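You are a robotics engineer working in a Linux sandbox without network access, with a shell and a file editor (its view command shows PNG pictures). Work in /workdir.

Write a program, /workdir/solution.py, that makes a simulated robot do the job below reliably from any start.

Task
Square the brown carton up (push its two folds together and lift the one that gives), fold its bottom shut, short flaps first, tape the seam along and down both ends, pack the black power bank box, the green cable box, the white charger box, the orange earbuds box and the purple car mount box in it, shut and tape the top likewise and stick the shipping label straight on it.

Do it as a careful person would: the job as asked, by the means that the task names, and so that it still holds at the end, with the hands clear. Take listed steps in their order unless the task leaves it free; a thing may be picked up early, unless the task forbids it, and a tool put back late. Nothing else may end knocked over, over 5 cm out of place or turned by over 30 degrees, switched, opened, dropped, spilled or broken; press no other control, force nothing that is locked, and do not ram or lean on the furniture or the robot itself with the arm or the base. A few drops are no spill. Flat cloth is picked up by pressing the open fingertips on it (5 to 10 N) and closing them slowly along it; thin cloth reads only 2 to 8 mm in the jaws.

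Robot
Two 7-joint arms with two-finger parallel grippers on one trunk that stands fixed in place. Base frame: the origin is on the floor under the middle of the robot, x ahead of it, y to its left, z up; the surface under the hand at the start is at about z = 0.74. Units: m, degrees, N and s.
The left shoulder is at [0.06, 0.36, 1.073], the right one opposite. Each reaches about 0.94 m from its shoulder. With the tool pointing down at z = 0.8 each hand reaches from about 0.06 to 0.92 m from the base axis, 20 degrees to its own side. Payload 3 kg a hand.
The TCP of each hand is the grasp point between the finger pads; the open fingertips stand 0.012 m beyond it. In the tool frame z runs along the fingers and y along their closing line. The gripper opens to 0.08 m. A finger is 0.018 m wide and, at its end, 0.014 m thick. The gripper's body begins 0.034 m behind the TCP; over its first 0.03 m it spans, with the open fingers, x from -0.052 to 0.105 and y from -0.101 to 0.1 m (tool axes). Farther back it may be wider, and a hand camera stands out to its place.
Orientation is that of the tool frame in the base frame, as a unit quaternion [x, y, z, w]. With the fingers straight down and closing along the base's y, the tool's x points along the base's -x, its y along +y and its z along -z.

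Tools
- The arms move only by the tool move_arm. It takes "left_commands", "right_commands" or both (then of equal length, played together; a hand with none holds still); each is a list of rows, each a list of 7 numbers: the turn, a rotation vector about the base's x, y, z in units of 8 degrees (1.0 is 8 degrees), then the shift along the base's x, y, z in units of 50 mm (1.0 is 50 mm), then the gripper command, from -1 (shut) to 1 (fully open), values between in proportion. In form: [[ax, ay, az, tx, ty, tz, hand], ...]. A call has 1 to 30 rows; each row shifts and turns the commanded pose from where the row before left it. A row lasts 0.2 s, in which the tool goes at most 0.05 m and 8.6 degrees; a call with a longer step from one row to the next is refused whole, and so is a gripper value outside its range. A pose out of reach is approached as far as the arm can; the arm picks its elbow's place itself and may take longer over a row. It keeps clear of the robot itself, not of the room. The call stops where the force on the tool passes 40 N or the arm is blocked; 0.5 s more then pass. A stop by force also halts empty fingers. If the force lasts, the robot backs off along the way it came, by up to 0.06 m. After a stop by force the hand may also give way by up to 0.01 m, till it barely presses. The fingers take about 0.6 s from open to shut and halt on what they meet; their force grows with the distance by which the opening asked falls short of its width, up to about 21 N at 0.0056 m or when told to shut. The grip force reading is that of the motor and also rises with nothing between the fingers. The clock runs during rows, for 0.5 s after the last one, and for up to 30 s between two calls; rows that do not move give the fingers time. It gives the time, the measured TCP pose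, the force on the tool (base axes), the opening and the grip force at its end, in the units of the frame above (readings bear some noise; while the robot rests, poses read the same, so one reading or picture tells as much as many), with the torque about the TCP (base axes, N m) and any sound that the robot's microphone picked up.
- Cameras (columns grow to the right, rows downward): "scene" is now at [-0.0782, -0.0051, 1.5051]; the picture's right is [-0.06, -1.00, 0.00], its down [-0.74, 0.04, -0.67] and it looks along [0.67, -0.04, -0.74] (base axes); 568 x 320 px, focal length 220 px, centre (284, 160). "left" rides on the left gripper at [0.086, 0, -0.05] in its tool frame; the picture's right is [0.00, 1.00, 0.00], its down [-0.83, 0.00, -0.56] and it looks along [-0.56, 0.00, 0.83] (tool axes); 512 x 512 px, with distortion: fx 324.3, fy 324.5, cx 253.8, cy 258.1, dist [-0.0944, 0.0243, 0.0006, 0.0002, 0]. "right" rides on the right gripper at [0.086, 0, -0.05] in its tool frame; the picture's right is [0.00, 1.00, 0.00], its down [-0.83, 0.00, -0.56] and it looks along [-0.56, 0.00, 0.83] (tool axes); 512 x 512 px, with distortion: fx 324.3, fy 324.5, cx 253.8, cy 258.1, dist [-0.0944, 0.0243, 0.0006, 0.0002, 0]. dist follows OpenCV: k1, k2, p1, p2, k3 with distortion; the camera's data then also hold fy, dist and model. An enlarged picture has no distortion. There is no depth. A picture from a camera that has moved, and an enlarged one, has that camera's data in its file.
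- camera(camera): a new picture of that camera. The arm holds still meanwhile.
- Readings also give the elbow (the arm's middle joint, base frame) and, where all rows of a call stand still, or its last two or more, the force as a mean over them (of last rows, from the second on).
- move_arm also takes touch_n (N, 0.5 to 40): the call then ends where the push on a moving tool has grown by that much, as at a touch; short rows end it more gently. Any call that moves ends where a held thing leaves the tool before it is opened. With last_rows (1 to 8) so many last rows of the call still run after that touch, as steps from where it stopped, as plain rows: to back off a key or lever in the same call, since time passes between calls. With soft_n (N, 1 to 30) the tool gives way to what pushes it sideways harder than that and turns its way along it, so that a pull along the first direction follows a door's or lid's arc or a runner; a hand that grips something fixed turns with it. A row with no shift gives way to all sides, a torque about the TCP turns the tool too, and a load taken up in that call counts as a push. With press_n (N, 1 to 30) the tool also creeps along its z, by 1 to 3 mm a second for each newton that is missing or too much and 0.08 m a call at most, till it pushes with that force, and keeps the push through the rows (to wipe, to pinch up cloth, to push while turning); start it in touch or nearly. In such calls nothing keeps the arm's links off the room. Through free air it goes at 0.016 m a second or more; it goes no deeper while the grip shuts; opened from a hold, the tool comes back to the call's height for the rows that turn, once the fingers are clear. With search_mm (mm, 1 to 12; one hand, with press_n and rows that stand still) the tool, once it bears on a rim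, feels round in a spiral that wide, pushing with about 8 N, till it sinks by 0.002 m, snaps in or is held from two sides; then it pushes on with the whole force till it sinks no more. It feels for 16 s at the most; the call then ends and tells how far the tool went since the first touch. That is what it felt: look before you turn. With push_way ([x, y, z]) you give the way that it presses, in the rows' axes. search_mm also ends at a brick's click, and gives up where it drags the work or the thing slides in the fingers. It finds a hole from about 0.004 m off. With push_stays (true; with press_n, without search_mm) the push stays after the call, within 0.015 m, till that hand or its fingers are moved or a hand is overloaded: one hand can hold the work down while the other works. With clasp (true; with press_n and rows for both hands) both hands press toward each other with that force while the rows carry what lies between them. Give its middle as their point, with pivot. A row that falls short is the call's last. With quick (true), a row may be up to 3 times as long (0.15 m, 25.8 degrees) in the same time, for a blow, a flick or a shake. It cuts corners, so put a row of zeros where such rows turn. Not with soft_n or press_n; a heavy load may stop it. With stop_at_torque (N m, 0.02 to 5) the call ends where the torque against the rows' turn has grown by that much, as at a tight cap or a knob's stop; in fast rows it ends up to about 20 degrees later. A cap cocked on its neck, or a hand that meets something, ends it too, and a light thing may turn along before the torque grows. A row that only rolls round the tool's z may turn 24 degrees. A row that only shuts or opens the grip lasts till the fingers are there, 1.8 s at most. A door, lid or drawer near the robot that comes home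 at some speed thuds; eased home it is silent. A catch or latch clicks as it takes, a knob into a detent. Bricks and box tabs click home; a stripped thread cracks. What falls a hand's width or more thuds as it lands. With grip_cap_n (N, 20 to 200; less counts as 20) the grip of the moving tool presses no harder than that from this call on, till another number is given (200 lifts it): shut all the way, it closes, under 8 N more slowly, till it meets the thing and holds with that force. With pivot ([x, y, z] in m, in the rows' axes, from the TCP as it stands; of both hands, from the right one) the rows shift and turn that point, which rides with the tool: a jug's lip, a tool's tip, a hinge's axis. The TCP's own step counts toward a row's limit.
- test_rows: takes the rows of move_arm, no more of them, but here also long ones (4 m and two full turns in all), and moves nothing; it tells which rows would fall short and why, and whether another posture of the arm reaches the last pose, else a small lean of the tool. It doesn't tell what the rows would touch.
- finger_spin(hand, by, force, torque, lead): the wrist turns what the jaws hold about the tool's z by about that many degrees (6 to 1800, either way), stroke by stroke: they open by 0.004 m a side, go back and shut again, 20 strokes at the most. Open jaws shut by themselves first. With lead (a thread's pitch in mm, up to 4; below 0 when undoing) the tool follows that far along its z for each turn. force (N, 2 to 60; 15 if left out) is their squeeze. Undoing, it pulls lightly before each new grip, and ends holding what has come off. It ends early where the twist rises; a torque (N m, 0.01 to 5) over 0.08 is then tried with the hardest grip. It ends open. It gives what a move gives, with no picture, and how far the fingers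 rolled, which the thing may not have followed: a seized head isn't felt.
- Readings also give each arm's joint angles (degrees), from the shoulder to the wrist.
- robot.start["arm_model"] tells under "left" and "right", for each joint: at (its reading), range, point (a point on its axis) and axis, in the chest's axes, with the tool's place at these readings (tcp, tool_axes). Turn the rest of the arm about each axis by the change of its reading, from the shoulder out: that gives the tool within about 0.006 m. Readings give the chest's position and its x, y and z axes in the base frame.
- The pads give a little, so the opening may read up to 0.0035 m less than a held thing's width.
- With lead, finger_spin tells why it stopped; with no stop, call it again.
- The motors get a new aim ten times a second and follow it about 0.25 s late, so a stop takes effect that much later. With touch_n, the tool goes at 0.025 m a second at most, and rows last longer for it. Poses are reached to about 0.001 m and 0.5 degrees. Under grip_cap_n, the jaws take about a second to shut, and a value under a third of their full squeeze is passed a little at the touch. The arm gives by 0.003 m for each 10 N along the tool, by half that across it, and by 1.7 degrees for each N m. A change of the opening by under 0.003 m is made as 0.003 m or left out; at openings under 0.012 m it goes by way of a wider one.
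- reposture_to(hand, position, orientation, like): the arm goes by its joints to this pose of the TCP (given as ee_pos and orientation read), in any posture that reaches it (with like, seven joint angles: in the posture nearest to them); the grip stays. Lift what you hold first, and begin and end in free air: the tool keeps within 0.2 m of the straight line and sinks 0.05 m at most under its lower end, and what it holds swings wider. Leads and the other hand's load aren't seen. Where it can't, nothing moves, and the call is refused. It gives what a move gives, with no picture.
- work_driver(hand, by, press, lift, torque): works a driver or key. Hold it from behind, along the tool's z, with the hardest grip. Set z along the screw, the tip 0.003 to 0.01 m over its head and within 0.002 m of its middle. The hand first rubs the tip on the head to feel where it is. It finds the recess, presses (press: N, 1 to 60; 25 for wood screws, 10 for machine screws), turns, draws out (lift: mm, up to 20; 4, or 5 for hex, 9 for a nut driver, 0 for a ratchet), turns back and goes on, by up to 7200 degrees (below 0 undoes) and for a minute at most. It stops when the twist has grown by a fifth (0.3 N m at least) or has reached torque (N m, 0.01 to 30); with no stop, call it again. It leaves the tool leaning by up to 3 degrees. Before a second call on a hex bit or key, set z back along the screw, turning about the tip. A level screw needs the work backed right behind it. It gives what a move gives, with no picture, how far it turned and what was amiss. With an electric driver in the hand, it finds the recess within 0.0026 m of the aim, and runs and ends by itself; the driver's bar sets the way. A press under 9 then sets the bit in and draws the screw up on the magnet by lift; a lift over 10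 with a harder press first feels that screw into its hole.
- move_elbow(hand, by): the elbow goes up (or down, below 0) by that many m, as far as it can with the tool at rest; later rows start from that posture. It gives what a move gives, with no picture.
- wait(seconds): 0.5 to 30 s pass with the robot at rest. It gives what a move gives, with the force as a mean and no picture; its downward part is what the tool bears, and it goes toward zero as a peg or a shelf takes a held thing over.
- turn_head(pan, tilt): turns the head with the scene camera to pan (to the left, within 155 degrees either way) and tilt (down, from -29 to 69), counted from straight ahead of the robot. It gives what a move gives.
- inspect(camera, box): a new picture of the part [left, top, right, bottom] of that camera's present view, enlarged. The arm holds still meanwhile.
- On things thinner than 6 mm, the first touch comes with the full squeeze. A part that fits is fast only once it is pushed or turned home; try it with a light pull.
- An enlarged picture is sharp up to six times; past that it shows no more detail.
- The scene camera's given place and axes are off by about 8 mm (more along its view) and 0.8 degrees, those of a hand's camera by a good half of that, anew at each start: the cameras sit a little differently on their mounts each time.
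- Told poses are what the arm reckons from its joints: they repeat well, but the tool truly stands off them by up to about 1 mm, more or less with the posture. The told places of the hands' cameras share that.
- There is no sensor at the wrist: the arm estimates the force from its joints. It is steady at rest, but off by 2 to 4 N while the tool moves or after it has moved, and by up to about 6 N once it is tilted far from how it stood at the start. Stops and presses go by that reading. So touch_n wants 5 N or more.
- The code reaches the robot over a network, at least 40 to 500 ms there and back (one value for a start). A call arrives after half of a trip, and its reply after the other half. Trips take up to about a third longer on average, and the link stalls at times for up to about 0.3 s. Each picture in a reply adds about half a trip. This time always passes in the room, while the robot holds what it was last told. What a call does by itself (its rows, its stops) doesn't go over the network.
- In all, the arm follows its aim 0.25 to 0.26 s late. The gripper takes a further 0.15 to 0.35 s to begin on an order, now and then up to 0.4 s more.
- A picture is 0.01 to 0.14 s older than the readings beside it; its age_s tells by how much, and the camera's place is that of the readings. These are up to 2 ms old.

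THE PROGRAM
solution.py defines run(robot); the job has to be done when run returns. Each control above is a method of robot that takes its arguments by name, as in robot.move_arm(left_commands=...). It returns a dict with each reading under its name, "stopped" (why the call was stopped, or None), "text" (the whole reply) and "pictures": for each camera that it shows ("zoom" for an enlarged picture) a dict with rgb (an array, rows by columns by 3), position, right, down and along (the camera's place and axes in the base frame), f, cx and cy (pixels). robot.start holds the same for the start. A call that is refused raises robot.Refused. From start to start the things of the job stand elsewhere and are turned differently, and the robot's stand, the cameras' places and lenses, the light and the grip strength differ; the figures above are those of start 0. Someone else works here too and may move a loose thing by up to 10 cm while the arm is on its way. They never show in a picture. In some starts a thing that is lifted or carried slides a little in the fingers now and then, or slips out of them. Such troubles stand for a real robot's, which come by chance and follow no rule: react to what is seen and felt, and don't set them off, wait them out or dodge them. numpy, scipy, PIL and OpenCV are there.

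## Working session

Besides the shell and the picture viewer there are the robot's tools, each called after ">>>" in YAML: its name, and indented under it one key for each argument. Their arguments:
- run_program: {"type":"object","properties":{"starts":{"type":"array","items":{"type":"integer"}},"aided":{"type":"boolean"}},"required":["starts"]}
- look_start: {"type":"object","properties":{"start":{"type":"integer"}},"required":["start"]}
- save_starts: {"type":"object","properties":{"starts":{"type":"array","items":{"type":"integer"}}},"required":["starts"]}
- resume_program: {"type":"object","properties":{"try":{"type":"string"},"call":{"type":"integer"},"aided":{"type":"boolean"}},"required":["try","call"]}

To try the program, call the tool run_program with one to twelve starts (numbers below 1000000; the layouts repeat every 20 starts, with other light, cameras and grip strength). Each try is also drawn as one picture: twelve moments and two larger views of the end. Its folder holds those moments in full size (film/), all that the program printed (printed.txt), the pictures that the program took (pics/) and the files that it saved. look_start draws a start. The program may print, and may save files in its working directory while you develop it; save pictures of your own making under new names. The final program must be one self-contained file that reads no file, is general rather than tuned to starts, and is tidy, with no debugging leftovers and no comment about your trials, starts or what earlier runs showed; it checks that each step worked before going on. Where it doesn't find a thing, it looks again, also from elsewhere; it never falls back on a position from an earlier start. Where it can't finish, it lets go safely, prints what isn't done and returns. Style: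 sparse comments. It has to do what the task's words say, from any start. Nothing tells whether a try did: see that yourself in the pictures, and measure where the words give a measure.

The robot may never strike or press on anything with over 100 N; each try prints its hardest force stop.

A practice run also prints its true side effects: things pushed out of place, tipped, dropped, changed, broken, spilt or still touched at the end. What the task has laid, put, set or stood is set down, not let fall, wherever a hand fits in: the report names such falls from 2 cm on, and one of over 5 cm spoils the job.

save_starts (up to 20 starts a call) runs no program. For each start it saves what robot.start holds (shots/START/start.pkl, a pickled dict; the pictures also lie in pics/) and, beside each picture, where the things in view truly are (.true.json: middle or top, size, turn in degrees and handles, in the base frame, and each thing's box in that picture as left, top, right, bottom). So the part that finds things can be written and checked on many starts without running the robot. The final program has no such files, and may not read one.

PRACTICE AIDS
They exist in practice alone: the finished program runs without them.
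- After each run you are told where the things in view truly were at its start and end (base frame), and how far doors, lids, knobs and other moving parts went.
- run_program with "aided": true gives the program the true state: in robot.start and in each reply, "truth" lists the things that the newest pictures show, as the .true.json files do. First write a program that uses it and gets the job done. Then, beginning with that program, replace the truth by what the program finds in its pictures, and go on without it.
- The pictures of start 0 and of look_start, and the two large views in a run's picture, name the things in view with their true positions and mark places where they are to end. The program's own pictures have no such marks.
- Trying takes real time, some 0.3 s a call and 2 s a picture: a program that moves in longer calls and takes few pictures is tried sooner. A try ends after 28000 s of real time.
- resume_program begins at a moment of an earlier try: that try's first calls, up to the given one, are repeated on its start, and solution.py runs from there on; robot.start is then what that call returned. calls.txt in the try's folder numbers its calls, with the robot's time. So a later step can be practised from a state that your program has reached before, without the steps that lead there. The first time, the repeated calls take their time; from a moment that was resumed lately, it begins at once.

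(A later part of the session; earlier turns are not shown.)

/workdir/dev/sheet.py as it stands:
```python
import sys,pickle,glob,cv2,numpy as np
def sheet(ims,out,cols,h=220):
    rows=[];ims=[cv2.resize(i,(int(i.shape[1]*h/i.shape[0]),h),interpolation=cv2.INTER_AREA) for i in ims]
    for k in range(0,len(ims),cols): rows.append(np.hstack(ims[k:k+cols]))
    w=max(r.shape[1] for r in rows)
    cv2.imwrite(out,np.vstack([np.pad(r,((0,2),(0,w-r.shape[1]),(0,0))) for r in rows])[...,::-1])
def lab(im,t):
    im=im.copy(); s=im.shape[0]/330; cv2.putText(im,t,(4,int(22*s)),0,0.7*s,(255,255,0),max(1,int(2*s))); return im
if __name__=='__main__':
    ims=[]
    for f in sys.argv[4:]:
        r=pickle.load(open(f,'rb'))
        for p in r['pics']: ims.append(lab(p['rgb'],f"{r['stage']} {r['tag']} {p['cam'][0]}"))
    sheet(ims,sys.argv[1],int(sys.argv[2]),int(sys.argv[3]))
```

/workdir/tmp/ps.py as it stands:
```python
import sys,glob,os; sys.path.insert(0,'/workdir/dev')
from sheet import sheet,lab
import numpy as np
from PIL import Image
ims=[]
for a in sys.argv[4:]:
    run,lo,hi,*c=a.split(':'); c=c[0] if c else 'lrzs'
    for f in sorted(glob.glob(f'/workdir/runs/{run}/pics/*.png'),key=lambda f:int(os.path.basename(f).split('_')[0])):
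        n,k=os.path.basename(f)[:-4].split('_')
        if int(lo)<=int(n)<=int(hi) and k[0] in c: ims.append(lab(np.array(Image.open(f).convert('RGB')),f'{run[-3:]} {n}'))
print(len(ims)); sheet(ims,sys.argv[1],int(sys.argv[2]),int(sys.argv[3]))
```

View /workdir/tmp/s203.png

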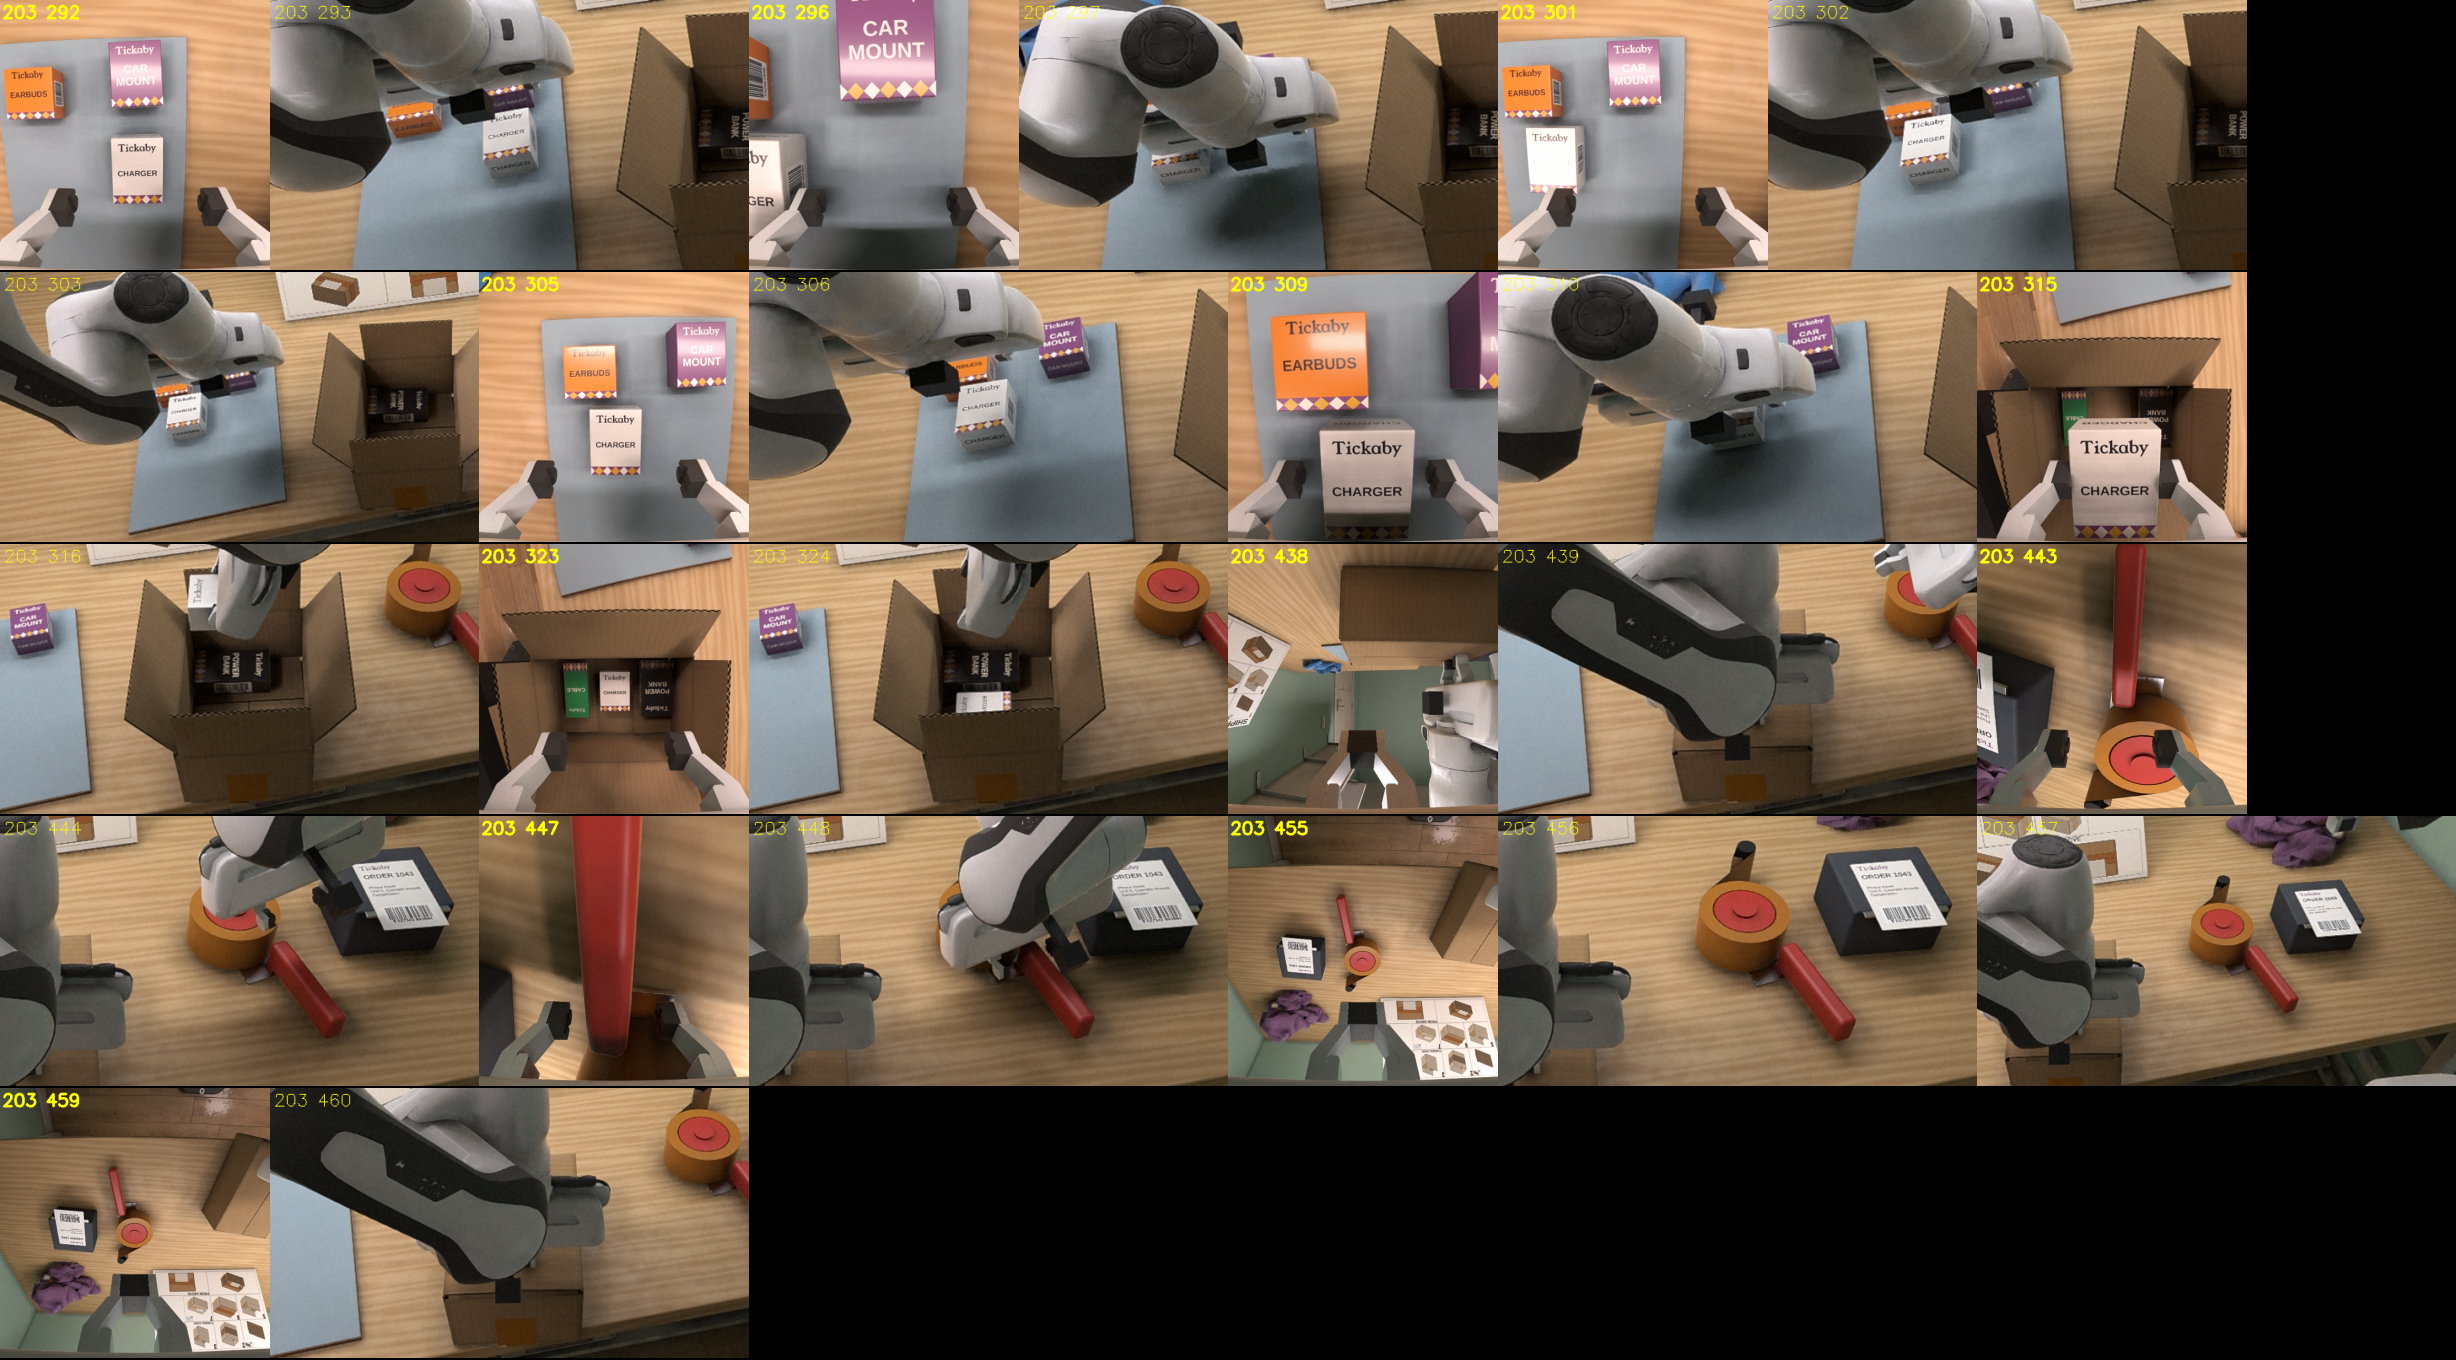

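View /workdir/tmp/s209.png

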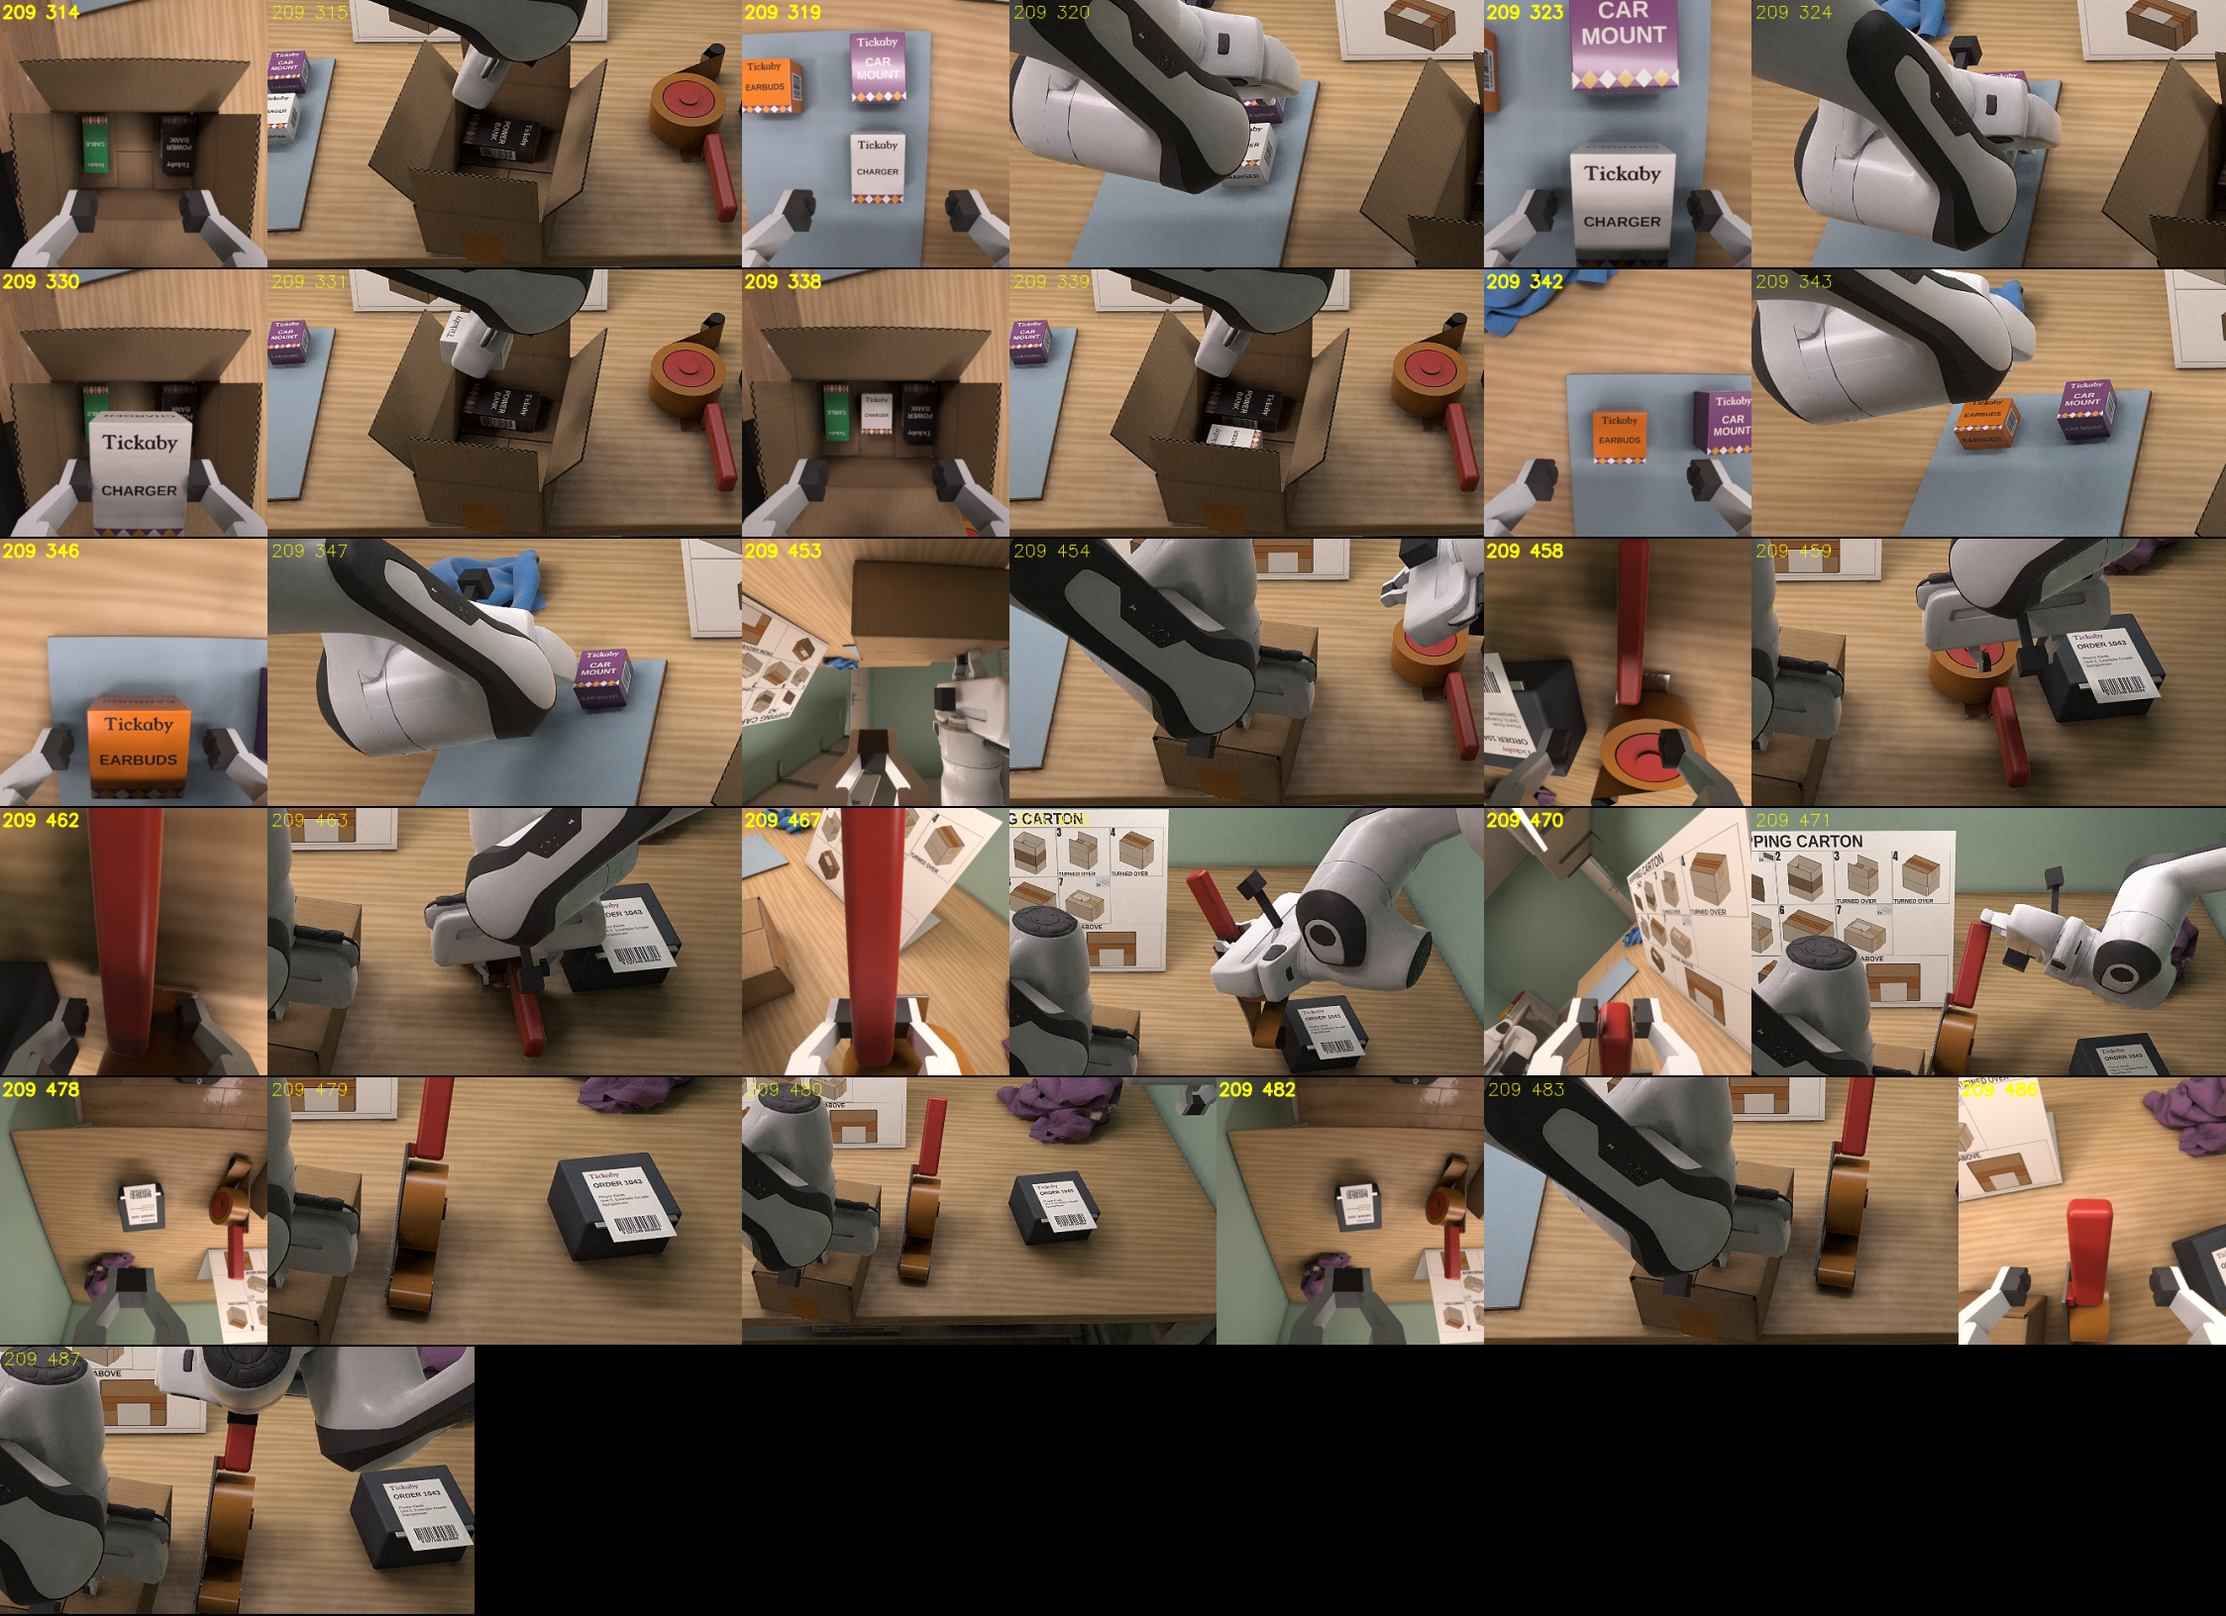

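```bash
cd /workdir/tmp && python3 ps.py s203.png 7 230 099_start203:339:395:lz; python3 ps.py s209.png 7 230 099_start209:352:410:lz 099_start209:500:533:rz
```

```text
21
34
```

View /workdir/tmp/s203.png

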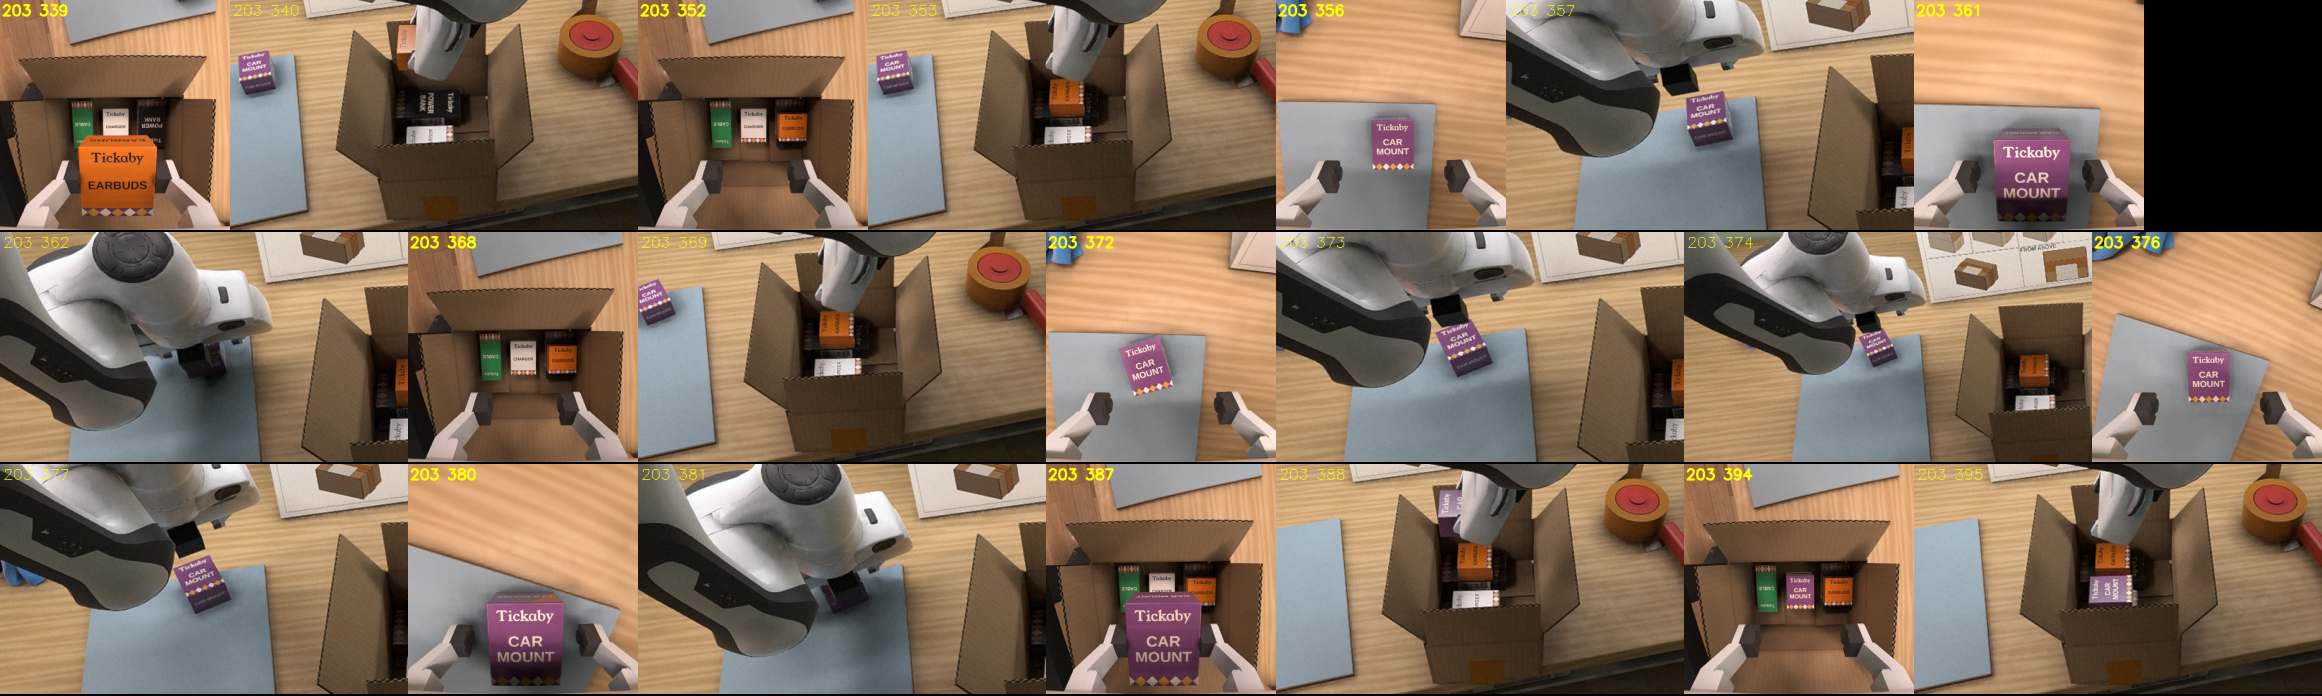

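View /workdir/tmp/s209.png

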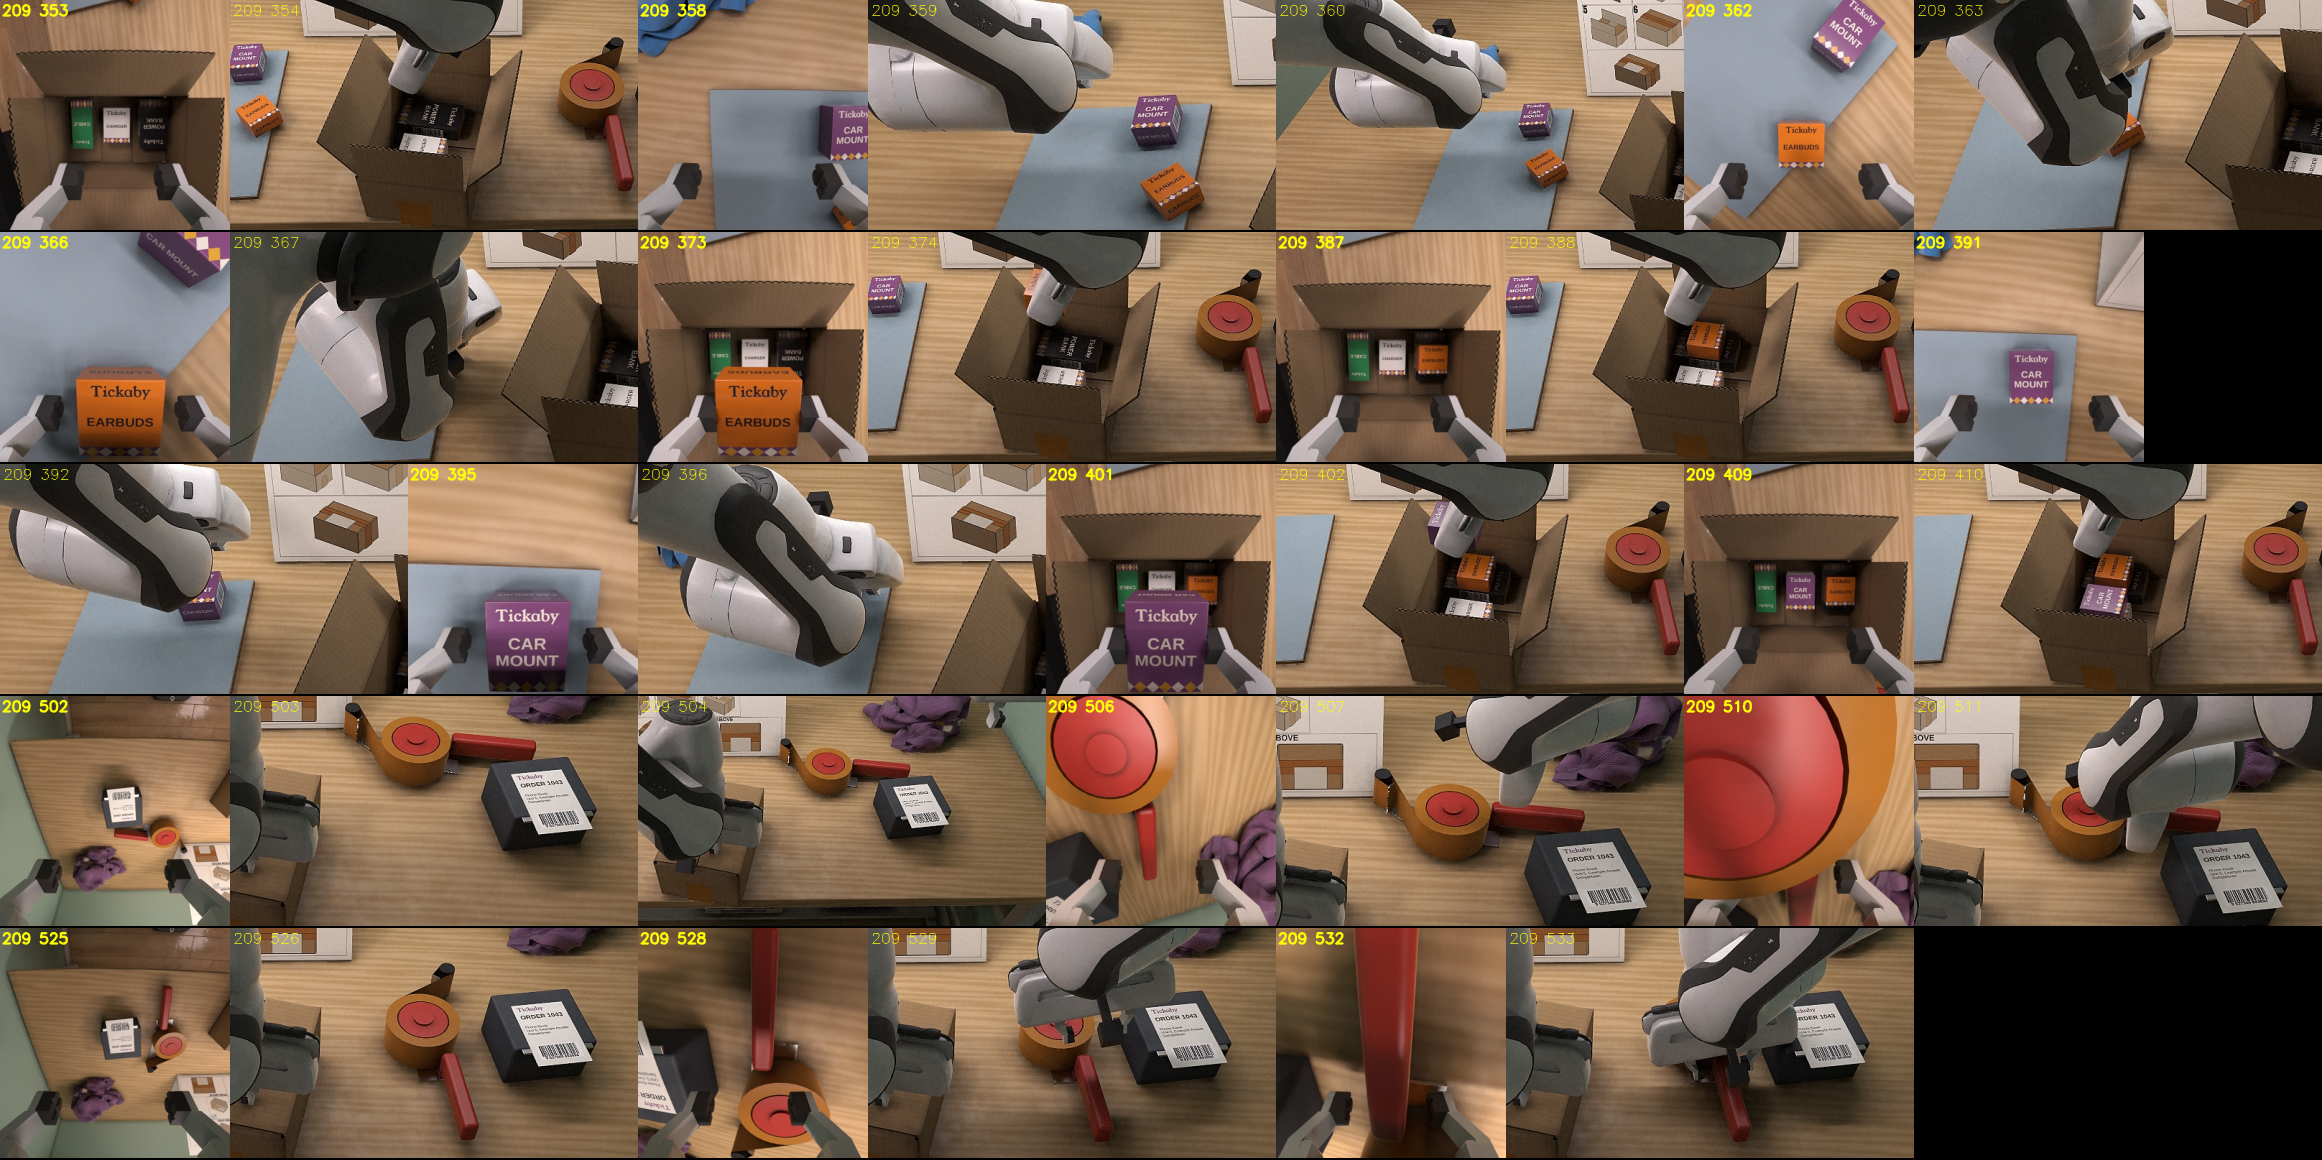

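```bash
cd /workdir && sed -n 420,779p dev/p3_job.py
```

```text
                break
            self.track((END, -0.058, 90, 45, twist + 1))
        self.hear_tape(self.heard + self.track((END, TOP, 90, 40, twist + 2.5)), 'far wall')
        self.track((END, TOP, 90, 35, twist + 2.5, 0.002), (END, TOP, 30, 25, 2, 0.012), (END - 0.007, TOP, 0, 25, 0, 0.014))
        self.settle('right')
        self.see_held_gun(0.001)
        twist = self.twist()
        self.track((END - 0.007, TOP, 0, 25, twist, 0.012))
        self.land(END - 0.007, TOP, 0, 25, twist, -0.002)
        heard = self.track((END - 0.025, TOP, 0, 25, -2, -0.001)) + self.track((0.03, TOP, 0, 22, -3.5))
        self.track((0.03, TOP, 0, 22, -3.5, 0.004), (0.036, TOP, 0, 20, 0, 0.012))
        self.hear_tape(heard, 'flaps')

    def press_seam(self, x=-0.07):
        hold = self.K @ pose([x, 0, 0], DOWN) @ TIP
        self.go(shifted(hold, 0.014 * Z))
        self.move(grip=dict(left=0.06), rest=2, free=True)
        self.bear('left', hold, -Z, 12)

    def slide(self, goal, *hands):
        """Drags the carton by the left hand's press on it."""
        way = [between(self.K, goal, t) @ inv(self.K) for t in (0.33, 0.67, 1)]
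        self.move(**{h: [T @ self.cmd[h] for T in way] for h in hands}, speed=0.06, rest=2)
        self.K = goal

    def side_press(self, z):
        return self.K @ pose([0, 0.06, z + 0.005], aim([0, -sind(25), -cosd(25)], Y)) @ TIP

    def make_room(self):
        """Slides the half-taped carton away from the trunk and moves the left hand off the seam."""
        self.press_seam()
        self.slide(flat(min(0.62, self.edge + 0.275), min(0.07, self.bound - 0.12), self.K[2, 3], 0), *HANDS)
        self.move([shifted(self.cmd['left'], 0.04 * Z), self.local(self.cmd['left'], [0, 0.13, 0.04])])
        self.go(self.local(self.side_press(0.04), [-0.03, 0.07, 0]), grip=dict(left=0.07))
        self.see_carton()
        self.move(self.side_press(0.015), speed=0.12, free=True)
        self.bear('left', self.side_press(0), -Z, 14)
        self.settle('right')
        self.see_held_gun()

    def tape_near_end(self):
        self.track((0.05, TOP, 0, 22, 0, 0.012))
        self.land(0.05, TOP, 0, 22, -2.5)
        self.track((-0.095, TOP, 0, 25, -4))
        self.track((-END, TOP, 0, 22, -4.3), (-END, TOP, -45, 8, -5.3), (-END, TOP, -90, -8, -6.3))
        heard = self.track((-END, -0.005, -90, -22, -7), (-END, -0.012, -90, -38, -7.7))
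        heard += self.track((-END, -0.022, -90, -60, -8.7), (-END, -0.032, -90, -66, -9.7))
        if 'rip' not in heard:
            # the tape has lost the wall at the corner: roll it on again
            self.track((-END, -0.032, -90, -76, -11), (-END, -0.012, -90, -76, -11.5))
            self.track((-END, -0.032, -90, -72, -12))
        self.track((-END, -0.06, -90, -62, -12))
        for lean in (-52, -47, -43, -39, -35):
            if 'snap' in self.track((-END, -0.06, -90, lean, -12)):
                break
        self.move(right=[self.rolling(-0.15, -0.055, -40, -6), self.rolling(-0.15, 0.04, -35, -6)], speed=0.1, free=True, grip_cap_n=200)
        self.mark[2] = 0

    def begin_seam(self):
        if not close(self.K, self.station(self.K[2, 3]), 0.03, 8):
            self.slide(self.station(self.K[2, 3]), 'left')
            self.see_carton()
        self.take_gun()
        self.tape_far_end()

    def start_over(self):
        self.return_gun()
        self.park('right')
        self.find(self.gun, 'right')
        self.see_carton()
        if self.load('left')[2] < 4 or abs(at(inv(self.K), self.tcp('left')[:3, 3])[1]) > 0.012:
            self.step_back(55, 55)
            self.shut_longs()

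    def fetch_back(self):
        """Drags the shut carton to the station by its far half, since a pull at the near end would tip it."""
        for _ in range(3):
            if not close(self.K, self.station(self.K[2, 3]), 0.012, 4):
                self.press_seam(0.05)
                self.slide(self.station(self.K[2, 3]), 'left')
                self.move(shifted(self.cmd['left'], 0.04 * Z))
                self.see_carton()
        self.press_seam()

    def seal(self):
        """Tapes the seam that the left hand holds shut; does it over if the tape does not show all along."""
        self.laid = set()
        for trial in range(3):
            persist(self.begin_seam, self.start_over, 7)
            try:
                self.make_room()
                self.tape_near_end()
            except Stuck as why:
                print(f'Taping was cut short: {why}')
            self.stow_gun()
            self.withdraw('left')
            shut, spots = self.see_tape()
            if all(spots[:-1] if trial and shut else spots):
                return
            if trial < 2:
                (self.fetch_back if shut else self.shut_longs)()
        raise Stuck('the tape does not lie all along the seam')

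    # ---- packing

    def flip(self):
        def stand_on_end():
            begin, grasp = self.K @ pose(-0.05 * Z), (-0.06, 0.008, -20, 0)
            self.go(*[self.clasp(s, begin, grasp, 0.05) for s in SIDES], over=1.0, grip=dict(left=0.06, right=0.06))
            self.tumble(begin, middle, grasp, (0.127, END), 0.012)

        if not close(self.gun.place, self.gun.home, 0.12, 181):
            raise Stuck('the tape gun lies in the way')
        middle, end = flat(self.edge + 0.2, self.lane, TABLE + END, 0), self.station(TABLE + 0.0525)
        persist(stand_on_end, self.step_back)
        self.pairs(self.clasp, *[(middle, (-0.06 * t, 0.06 - 0.01 * t, 70 - 160 * t, 8 * t), 0.035) for t in np.linspace(0, 1, 5)])
        self.tumble(middle, end, (-0.06, 0.05, -90, 8), (END, 0.0525), 0.012)
        self.move(*[self.local(self.cmd[h], [0, s * 0.03, 0.15]) for h, s in zip(HANDS, SIDES)], free=True)
        self.K, self.flaps = end @ pose(0.0505 * Z), [0, 0, 0, 0]
        self.see_carton()
        persist(self.splay, partial(self.step_back, -20, -20))

    def splay(self):
        def hand(s, a, lift=0):
            r, tilt = 0.062, np.interp(a, [-18, 0, 40], [17, 10, 0])
            p = [0, s * (0.068 + r * sind(a) - 0.002 * cosd(a)), r * cosd(a) + 0.002 * sind(a) + lift]
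            return self.K @ pose(p, turn(X, -s * tilt) @ aim(-Z, s * Y)) @ TIP

        self.go(*[hand(s, -18, 0.045) for s in SIDES], over=0.98, grip=dict(left=0.06, right=0.06))
        self.pairs(hand, (-18,), speed=0.1)
        self.pairs(hand, *[(a,) for a in range(-10, 71, 10)], speed=0.05, rest=5)
        self.pairs(hand, (35, 0.01), (30, 0.07), speed=0.1)
        self.park(*HANDS)
        self.see_carton(-34, -34)
        if max(self.flaps[:2]) > -22:
            raise Stuck('a long flap stays in the way')

    def in_carton(self, roll, z):
        return self.K @ pose([0.064 * sind(roll), 0.018, z - 0.095], turn(Y, -roll) @ turn(X, PITCH) @ aim(-Z, Y))

    def bring_home(self, box, size):
        """Takes a box wherever the fingers fit in and sets it down where it stood at first."""
        B, z = box.place, self.mat.z + size[2]
        others = [slab(other.place, other.size) for other in self.boxes[self.boxes.index(box) + 1:]] + [slab(self.K, (0.24, 0.24, 0.1))]
        ways = [(B @ flat(0, 0, -0.002, yaw) @ pose(along * size[1 - k] * X, DOWN), size[k] + 0.012) for along in (0, 0.3, -0.3)
                for k, yaw in ((0, 0), (0, 180), (1, 90), (1, -90)) if size[k] < 0.066 and sind(yaw_of(B) + yaw + 135) >= 0]
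        grasp, opening = max(ways, key=lambda way: min(clearance(pieces_of(hand_model(*way)), others), 0.005))
        self.go(shifted(grasp, 0.04 * Z), over=0.985, grip=dict(left=opening))
        if self.feel('left', grasp, 9) < 0.01:
            self.grip(left=0, rest=4)
            ends = [flat(*box.home[:2, 3], z, yaw_of(box.home) + yaw) for yaw in (0, 180)]
            box.place = min(ends, key=lambda T: apart(T @ inv(B) @ grasp, pose(R=turn(Z, -45) @ DOWN))[1])
            spot = box.place @ inv(B) @ grasp
            self.go(shifted(spot, 0.03 * Z), over=0.985)
            self.feel('left', spot, 9)
            self.grip(left=opening, rest=2)

    def sort_out(self, box):
        """Frees a box that lies hemmed in, and pushes one over that has landed on a narrow side."""
        scan = self.scan('left', box.place[:3, 3])
        B, score, stance = max(((*stance.within(*scan), stance) for stance in [box, *box.tipped()]), key=lambda f: f[1])
        if not close(box.take(B, score), flat(*box.home[:2, 3], B[2, 3], yaw_of(B)), 0.015, 1):
            self.bring_home(box, stance.size)
        if stance is not box:
            B = box.place
            top, way = pose(B[:3, 3], aim(-Z, Y)) @ TIP, B[:3, 1] * np.sign(B[:3, 1] @ (B - self.mat.place)[:3, 3])
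            self.move(raised(self.cmd['left'], 0.9))
            self.go(shifted(top, 0.03 * Z - 0.04 * way), grip=dict(left=0))
            self.move([shifted(top, k * way - 0.007 * Z) for k in (-0.04, 0.01)], speed=0.04)
            box.place = shifted(B, way * stance.size[2] * 0.8 - Z * (stance.size[2] - box.size[2]))
        self.move(raised(self.cmd['left'], 0.985), free=True)

    def fetch(self, box):
        far = 1 if box.place[0, 3] > 0.6 else -1

        def hold(B):
            B = B @ flat(0, 0, -STOWAGE[box.colour][2], 180 * (B[0, 0] < 0))
            ways = [B @ pose(R=turn(Y, -s * PITCH) @ aim(-Z, s * X)) for s in (far, -far)]
            return next(filter(self.arms['left'].reaches, ways), ways[0])

        def take():
            self.go(raised(hold(box.place), 0.985), over=0.985, grip=dict(left=0.08))
            return self.seize('left', box, hold, 0.08, 0)

        self.taken['left'] = grasp = persist(take, partial(self.sort_out, box))
        self.move(shifted(grasp, 0.03 * Z), speed=0.08)
        self.go(self.local(self.in_carton(0, 0.25), 0.2 * Y), over=0.985)
        self.straighten('left', 25)

    def stow(self, box, anyhow):
        """Lays the held box in its place; with anyhow, also on top of what lies there."""
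        (width, _, height), (roll, level, deep), known = box.size, STOWAGE[box.colour], (self.K, self.flaps)
        self.move(self.in_carton(0, 0.23), free=True)
        with suppress(Stuck):
            self.see_carton(hands=['left'])
        if close(known[0], self.K, 0.007, 3):
            self.K, self.flaps = known  # the box in the hand makes this look the rougher one
        if not self.holds('left', width):
            raise Stuck(f'the {box.name} has left the hand')
        z = level + (height - deep) * cosd(roll) + width / 2 * abs(sind(roll))
        self.move([self.in_carton(0, 0.23), self.in_carton(0, z + 0.045)], speed=0.12)
        self.move([self.in_carton(roll * k, z + 0.045 - 0.025 * k) for k in (0.33, 0.67, 1)], speed=0.05, spin=25, rest=1)
        short = self.feel('left', self.in_carton(roll, z), 7)
        if short > (0.094 - level - height if anyhow else 0.016):
            raise Stuck(f'something is in the way of the {box.name}')
        self.grip(left=0.08 if roll else width + 0.012, rest=1)
        self.taken.clear()
        if roll:
            self.move([self.in_carton(roll * k, level + height + 0.033 + short * anyhow) for k in (1, 0.5, 0)], speed=0.06, spin=25)
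        if roll and short <= 0.016:
            self.push_aside(box)
        else:
            self.move(self.in_carton(0, 0.23), speed=0.15, free=True)

    def push_aside(self, box):
        """The hand's body keeps it from the end walls, so opening jaws push a box there."""
        roll, level, _ = STOWAGE[box.colour]
        back, low = -np.sign(roll) * 10, level + 0.03 if level > 0.02 else 0.027
        self.grip(left=0)
        self.move([self.in_carton(back, level + box.size[2] + 0.025), self.in_carton(back, low), self.in_carton(0, low)], speed=0.05)
        for gap in (0.022, 0.044, 0.066):
            self.grip(left=gap)
        self.move(self.in_carton(0, 0.23), grip=dict(left=0.05), speed=0.15, free=True)

    def regrip(self, box):
        """Takes up a box that has slipped into the middle of the carton."""
        width, _, height = box.size
        top = height + (0.028 if STOWAGE[box.colour][1] > 0.02 else -0.003)
        for opening in (width + 0.016, 0.08):
            self.move(self.in_carton(0, top + 0.05), grip=dict(left=opening), speed=0.12, free=True)
            if self.feel('left', self.in_carton(0, top), 7) < 0.011:
                self.grip(left=0, rest=4)
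                if not self.holds('left', width):
                    self.grip(left=self.gap('left') + 0.008, rest=2)
            self.move(self.in_carton(0, top + 0.05), speed=0.06)
            if self.holds('left', width):
                return

    def pack(self, box):
        for trial in range(7):
            try:
                if trial and self.after_mishap(box):
                    return
                if not self.holds('left', box.size[0]):
                    self.fetch(box)
                self.stow(box, trial > 1)
                if self.see_inside(box) is not None:
                    return
            except Stuck as why:
                print(f'Packing was cut short: {why}')
        raise Stuck(f'the {box.name} is not in the carton')

    def after_mishap(self, box):
        """Gets ready for another go at a box; tells if it has got into the carton all the same."""
        self.feel('left', raised(self.cmd['left'], 0.985), 30)
        if self.holds('left', box.size[0]):
            self.go(self.local(self.in_carton(0, 0.25), 0.2 * Y))
            self.see_carton()
            return False
        self.taken.clear()
        self.go(self.in_carton(0, 0.23), over=0.985, grip=dict(left=0.05))
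        x = self.see_inside(box)
        if x is None:
            return False
        with suppress(Stuck):
            self.regrip(box)
            if not self.holds('left', box.size[0]) and x * np.sign(STOWAGE[box.colour][0]) > 0.012:
                self.push_aside(box)
        self.move(raised(self.cmd['left'], self.in_carton(0, 0.23)[2, 3]), speed=0.15, free=True)
        return not self.holds('left', box.size[0])

    def unsplay(self):
        def hand(s, y, z, tilt=10):
            return self.K @ pose([0, s * y, z], turn(X, -s * tilt) @ aim(-Z, s * Y)) @ TIP

        def under(s, t, out=0, up=0):
            """The fingers' sides on a flap's edge, a share t of the way up."""
            a = np.interp(t, [0, 1], [8 - self.flaps[s < 0], 25])
            return hand(s, HINGE + 0.0755 * sind(a) + out, 0.0755 * cosd(a) + up, max(10, a - 28)) @ pose([0.009, 0, 0.014])

        self.flaps[:2] = -95, -95  # fetching a box from under a flap may have bent it far out
        self.see_carton(-25, -25)
        self.go(*[under(s, 0, 0.02, 0.06) for s in SIDES], over=0.98, grip=dict(left=0.06, right=0.06))
        self.pairs(under, (0, 0.02), (0,), speed=0.1)
        self.pairs(under, (0.33,), (0.67,), (1,), speed=0.05)
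        self.pairs(hand, (0.088, 0.05), (0.079, 0.05), speed=0.04, rest=5)
        self.pairs(hand, (0.12, 0.05), (0.13, 0.12), speed=0.1, free=True)
        self.see_carton(-7, -7)
        if min(self.flaps[:2]) < -22:
            raise Stuck('a long flap stays splayed')

    # ---- labelling

    @staticmethod
    def pinch(frame, y, z, pitch):
        return frame @ pose([-0.05, y, z], aim([0, cosd(pitch), -sind(pitch)], -X))

    def take_label(self):
        self.move(right=pose([0.45, -0.5, 1.1], DOWN), grip=dict(right=0.04))
        L = self.see(self.label, 'right', half=0.12)
        self.repose('right', self.pinch(L, -0.08, 0.12, 35), [-40, 20, 0, 120, 35, 90, -70])
        self.move(right=self.pinch(L, -0.08, 0.001, 35), free=True)
        L = self.see(self.label, 'right', half=0.12)
        self.move(right=[self.pinch(L, -0.08, 0.001, 35), self.pinch(L, -0.031, 0.001, 35), self.pinch(L, -0.031, 0.011, 31)],
                  speed=0.04, rest=1)
        self.move(grip=dict(right=0), rest=3, grip_cap_n=22)
        self.taken['right'] = self.cmd['right']
        self.move(right=self.pinch(L, -0.031, 0.06, 25), speed=0.04)
        self.move(right=self.pinch(L, -0.031, 0.14, 6), speed=0.1, rest=1)

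    def stick_label(self):
        S = self.K @ pose([0, -0.036, TOP])

        def thumb(x, z):
            return S @ pose([x, 0, z], DOWN) @ TIP

        def offer():
            self.take_label()
            self.move(right=[self.pinch(S, -0.06, 0.11, 6), self.pinch(S, -0.031, 0.05, 6)], free=True)
            self.go(thumb(0.04, 0.11), over=0.98, grip=dict(left=0.04))
            return S @ inv(self.see_held_label(S))

        F = persist(offer, self.let_go)
        self.move(right=[self.pinch(F, -0.031, 0.05, 6), self.pinch(F, -0.031, 0.025, 6)], speed=0.03, rest=1)
        self.move(thumb(0.04, 0.012), speed=0.1)
        self.bear('left', thumb(0.04, 0), -Z, 8)
        down = at(inv(S), self.cmd['left'][:3, 3])[2] - 0.012
        self.taken.clear()
        self.move(right=self.pinch(F, -0.031, 0.031, 6), grip=dict(right=0.012), speed=0.01, rest=2)
        self.move(right=self.pinch(F, -0.065, 0.031, 6), speed=0.03, rest=1)
        self.move(right=self.pinch(F, -0.17, 0.1, 10))
        for gap, spots in ((0.04, (0.046, 0.023, 0, -0.023, -0.046)), (0.012, (-0.046, -0.015, 0.015, 0.046))):
            self.move(shifted(self.cmd['left'], 0.012 * Z), speed=0.06)
            self.grip(left=gap)
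            for x in spots:
                self.move([thumb(x, 0.01), thumb(x, down)], speed=0.05, rest=2)
                self.move(thumb(x, 0.01), speed=0.06)
        self.move(thumb(0.03, 0.16), grip=dict(left=0.08), free=True)
        self.see_stuck_label(S)
        self.park(*HANDS)

    def steps(self):
        return [('finding the things', self.survey), ('squaring the carton up', self.square_up),
                ('folding its bottom shut', self.shut_bottom), ('taping its bottom', self.seal), ('turning it upright', self.flip),
                *[(f'packing the {box.name}', partial(self.pack, box)) for box in self.boxes],
                ('folding its top shut', self.shut_top), ('taping its top', self.seal), ('sticking the label on', self.stick_label)]


def run(robot):
    job = Job(robot)
    steps = job.steps()
    while steps:
        try:
            steps[0][1]()
        except (Stuck, ValueError, cv2.error) as why:
            job.let_go()
            print(f'Stopped: {why}. Not done: {", ".join(what for what, _ in steps)}.')
            return
        steps.pop(0)
    print('The carton is packed, taped and labelled.')
```

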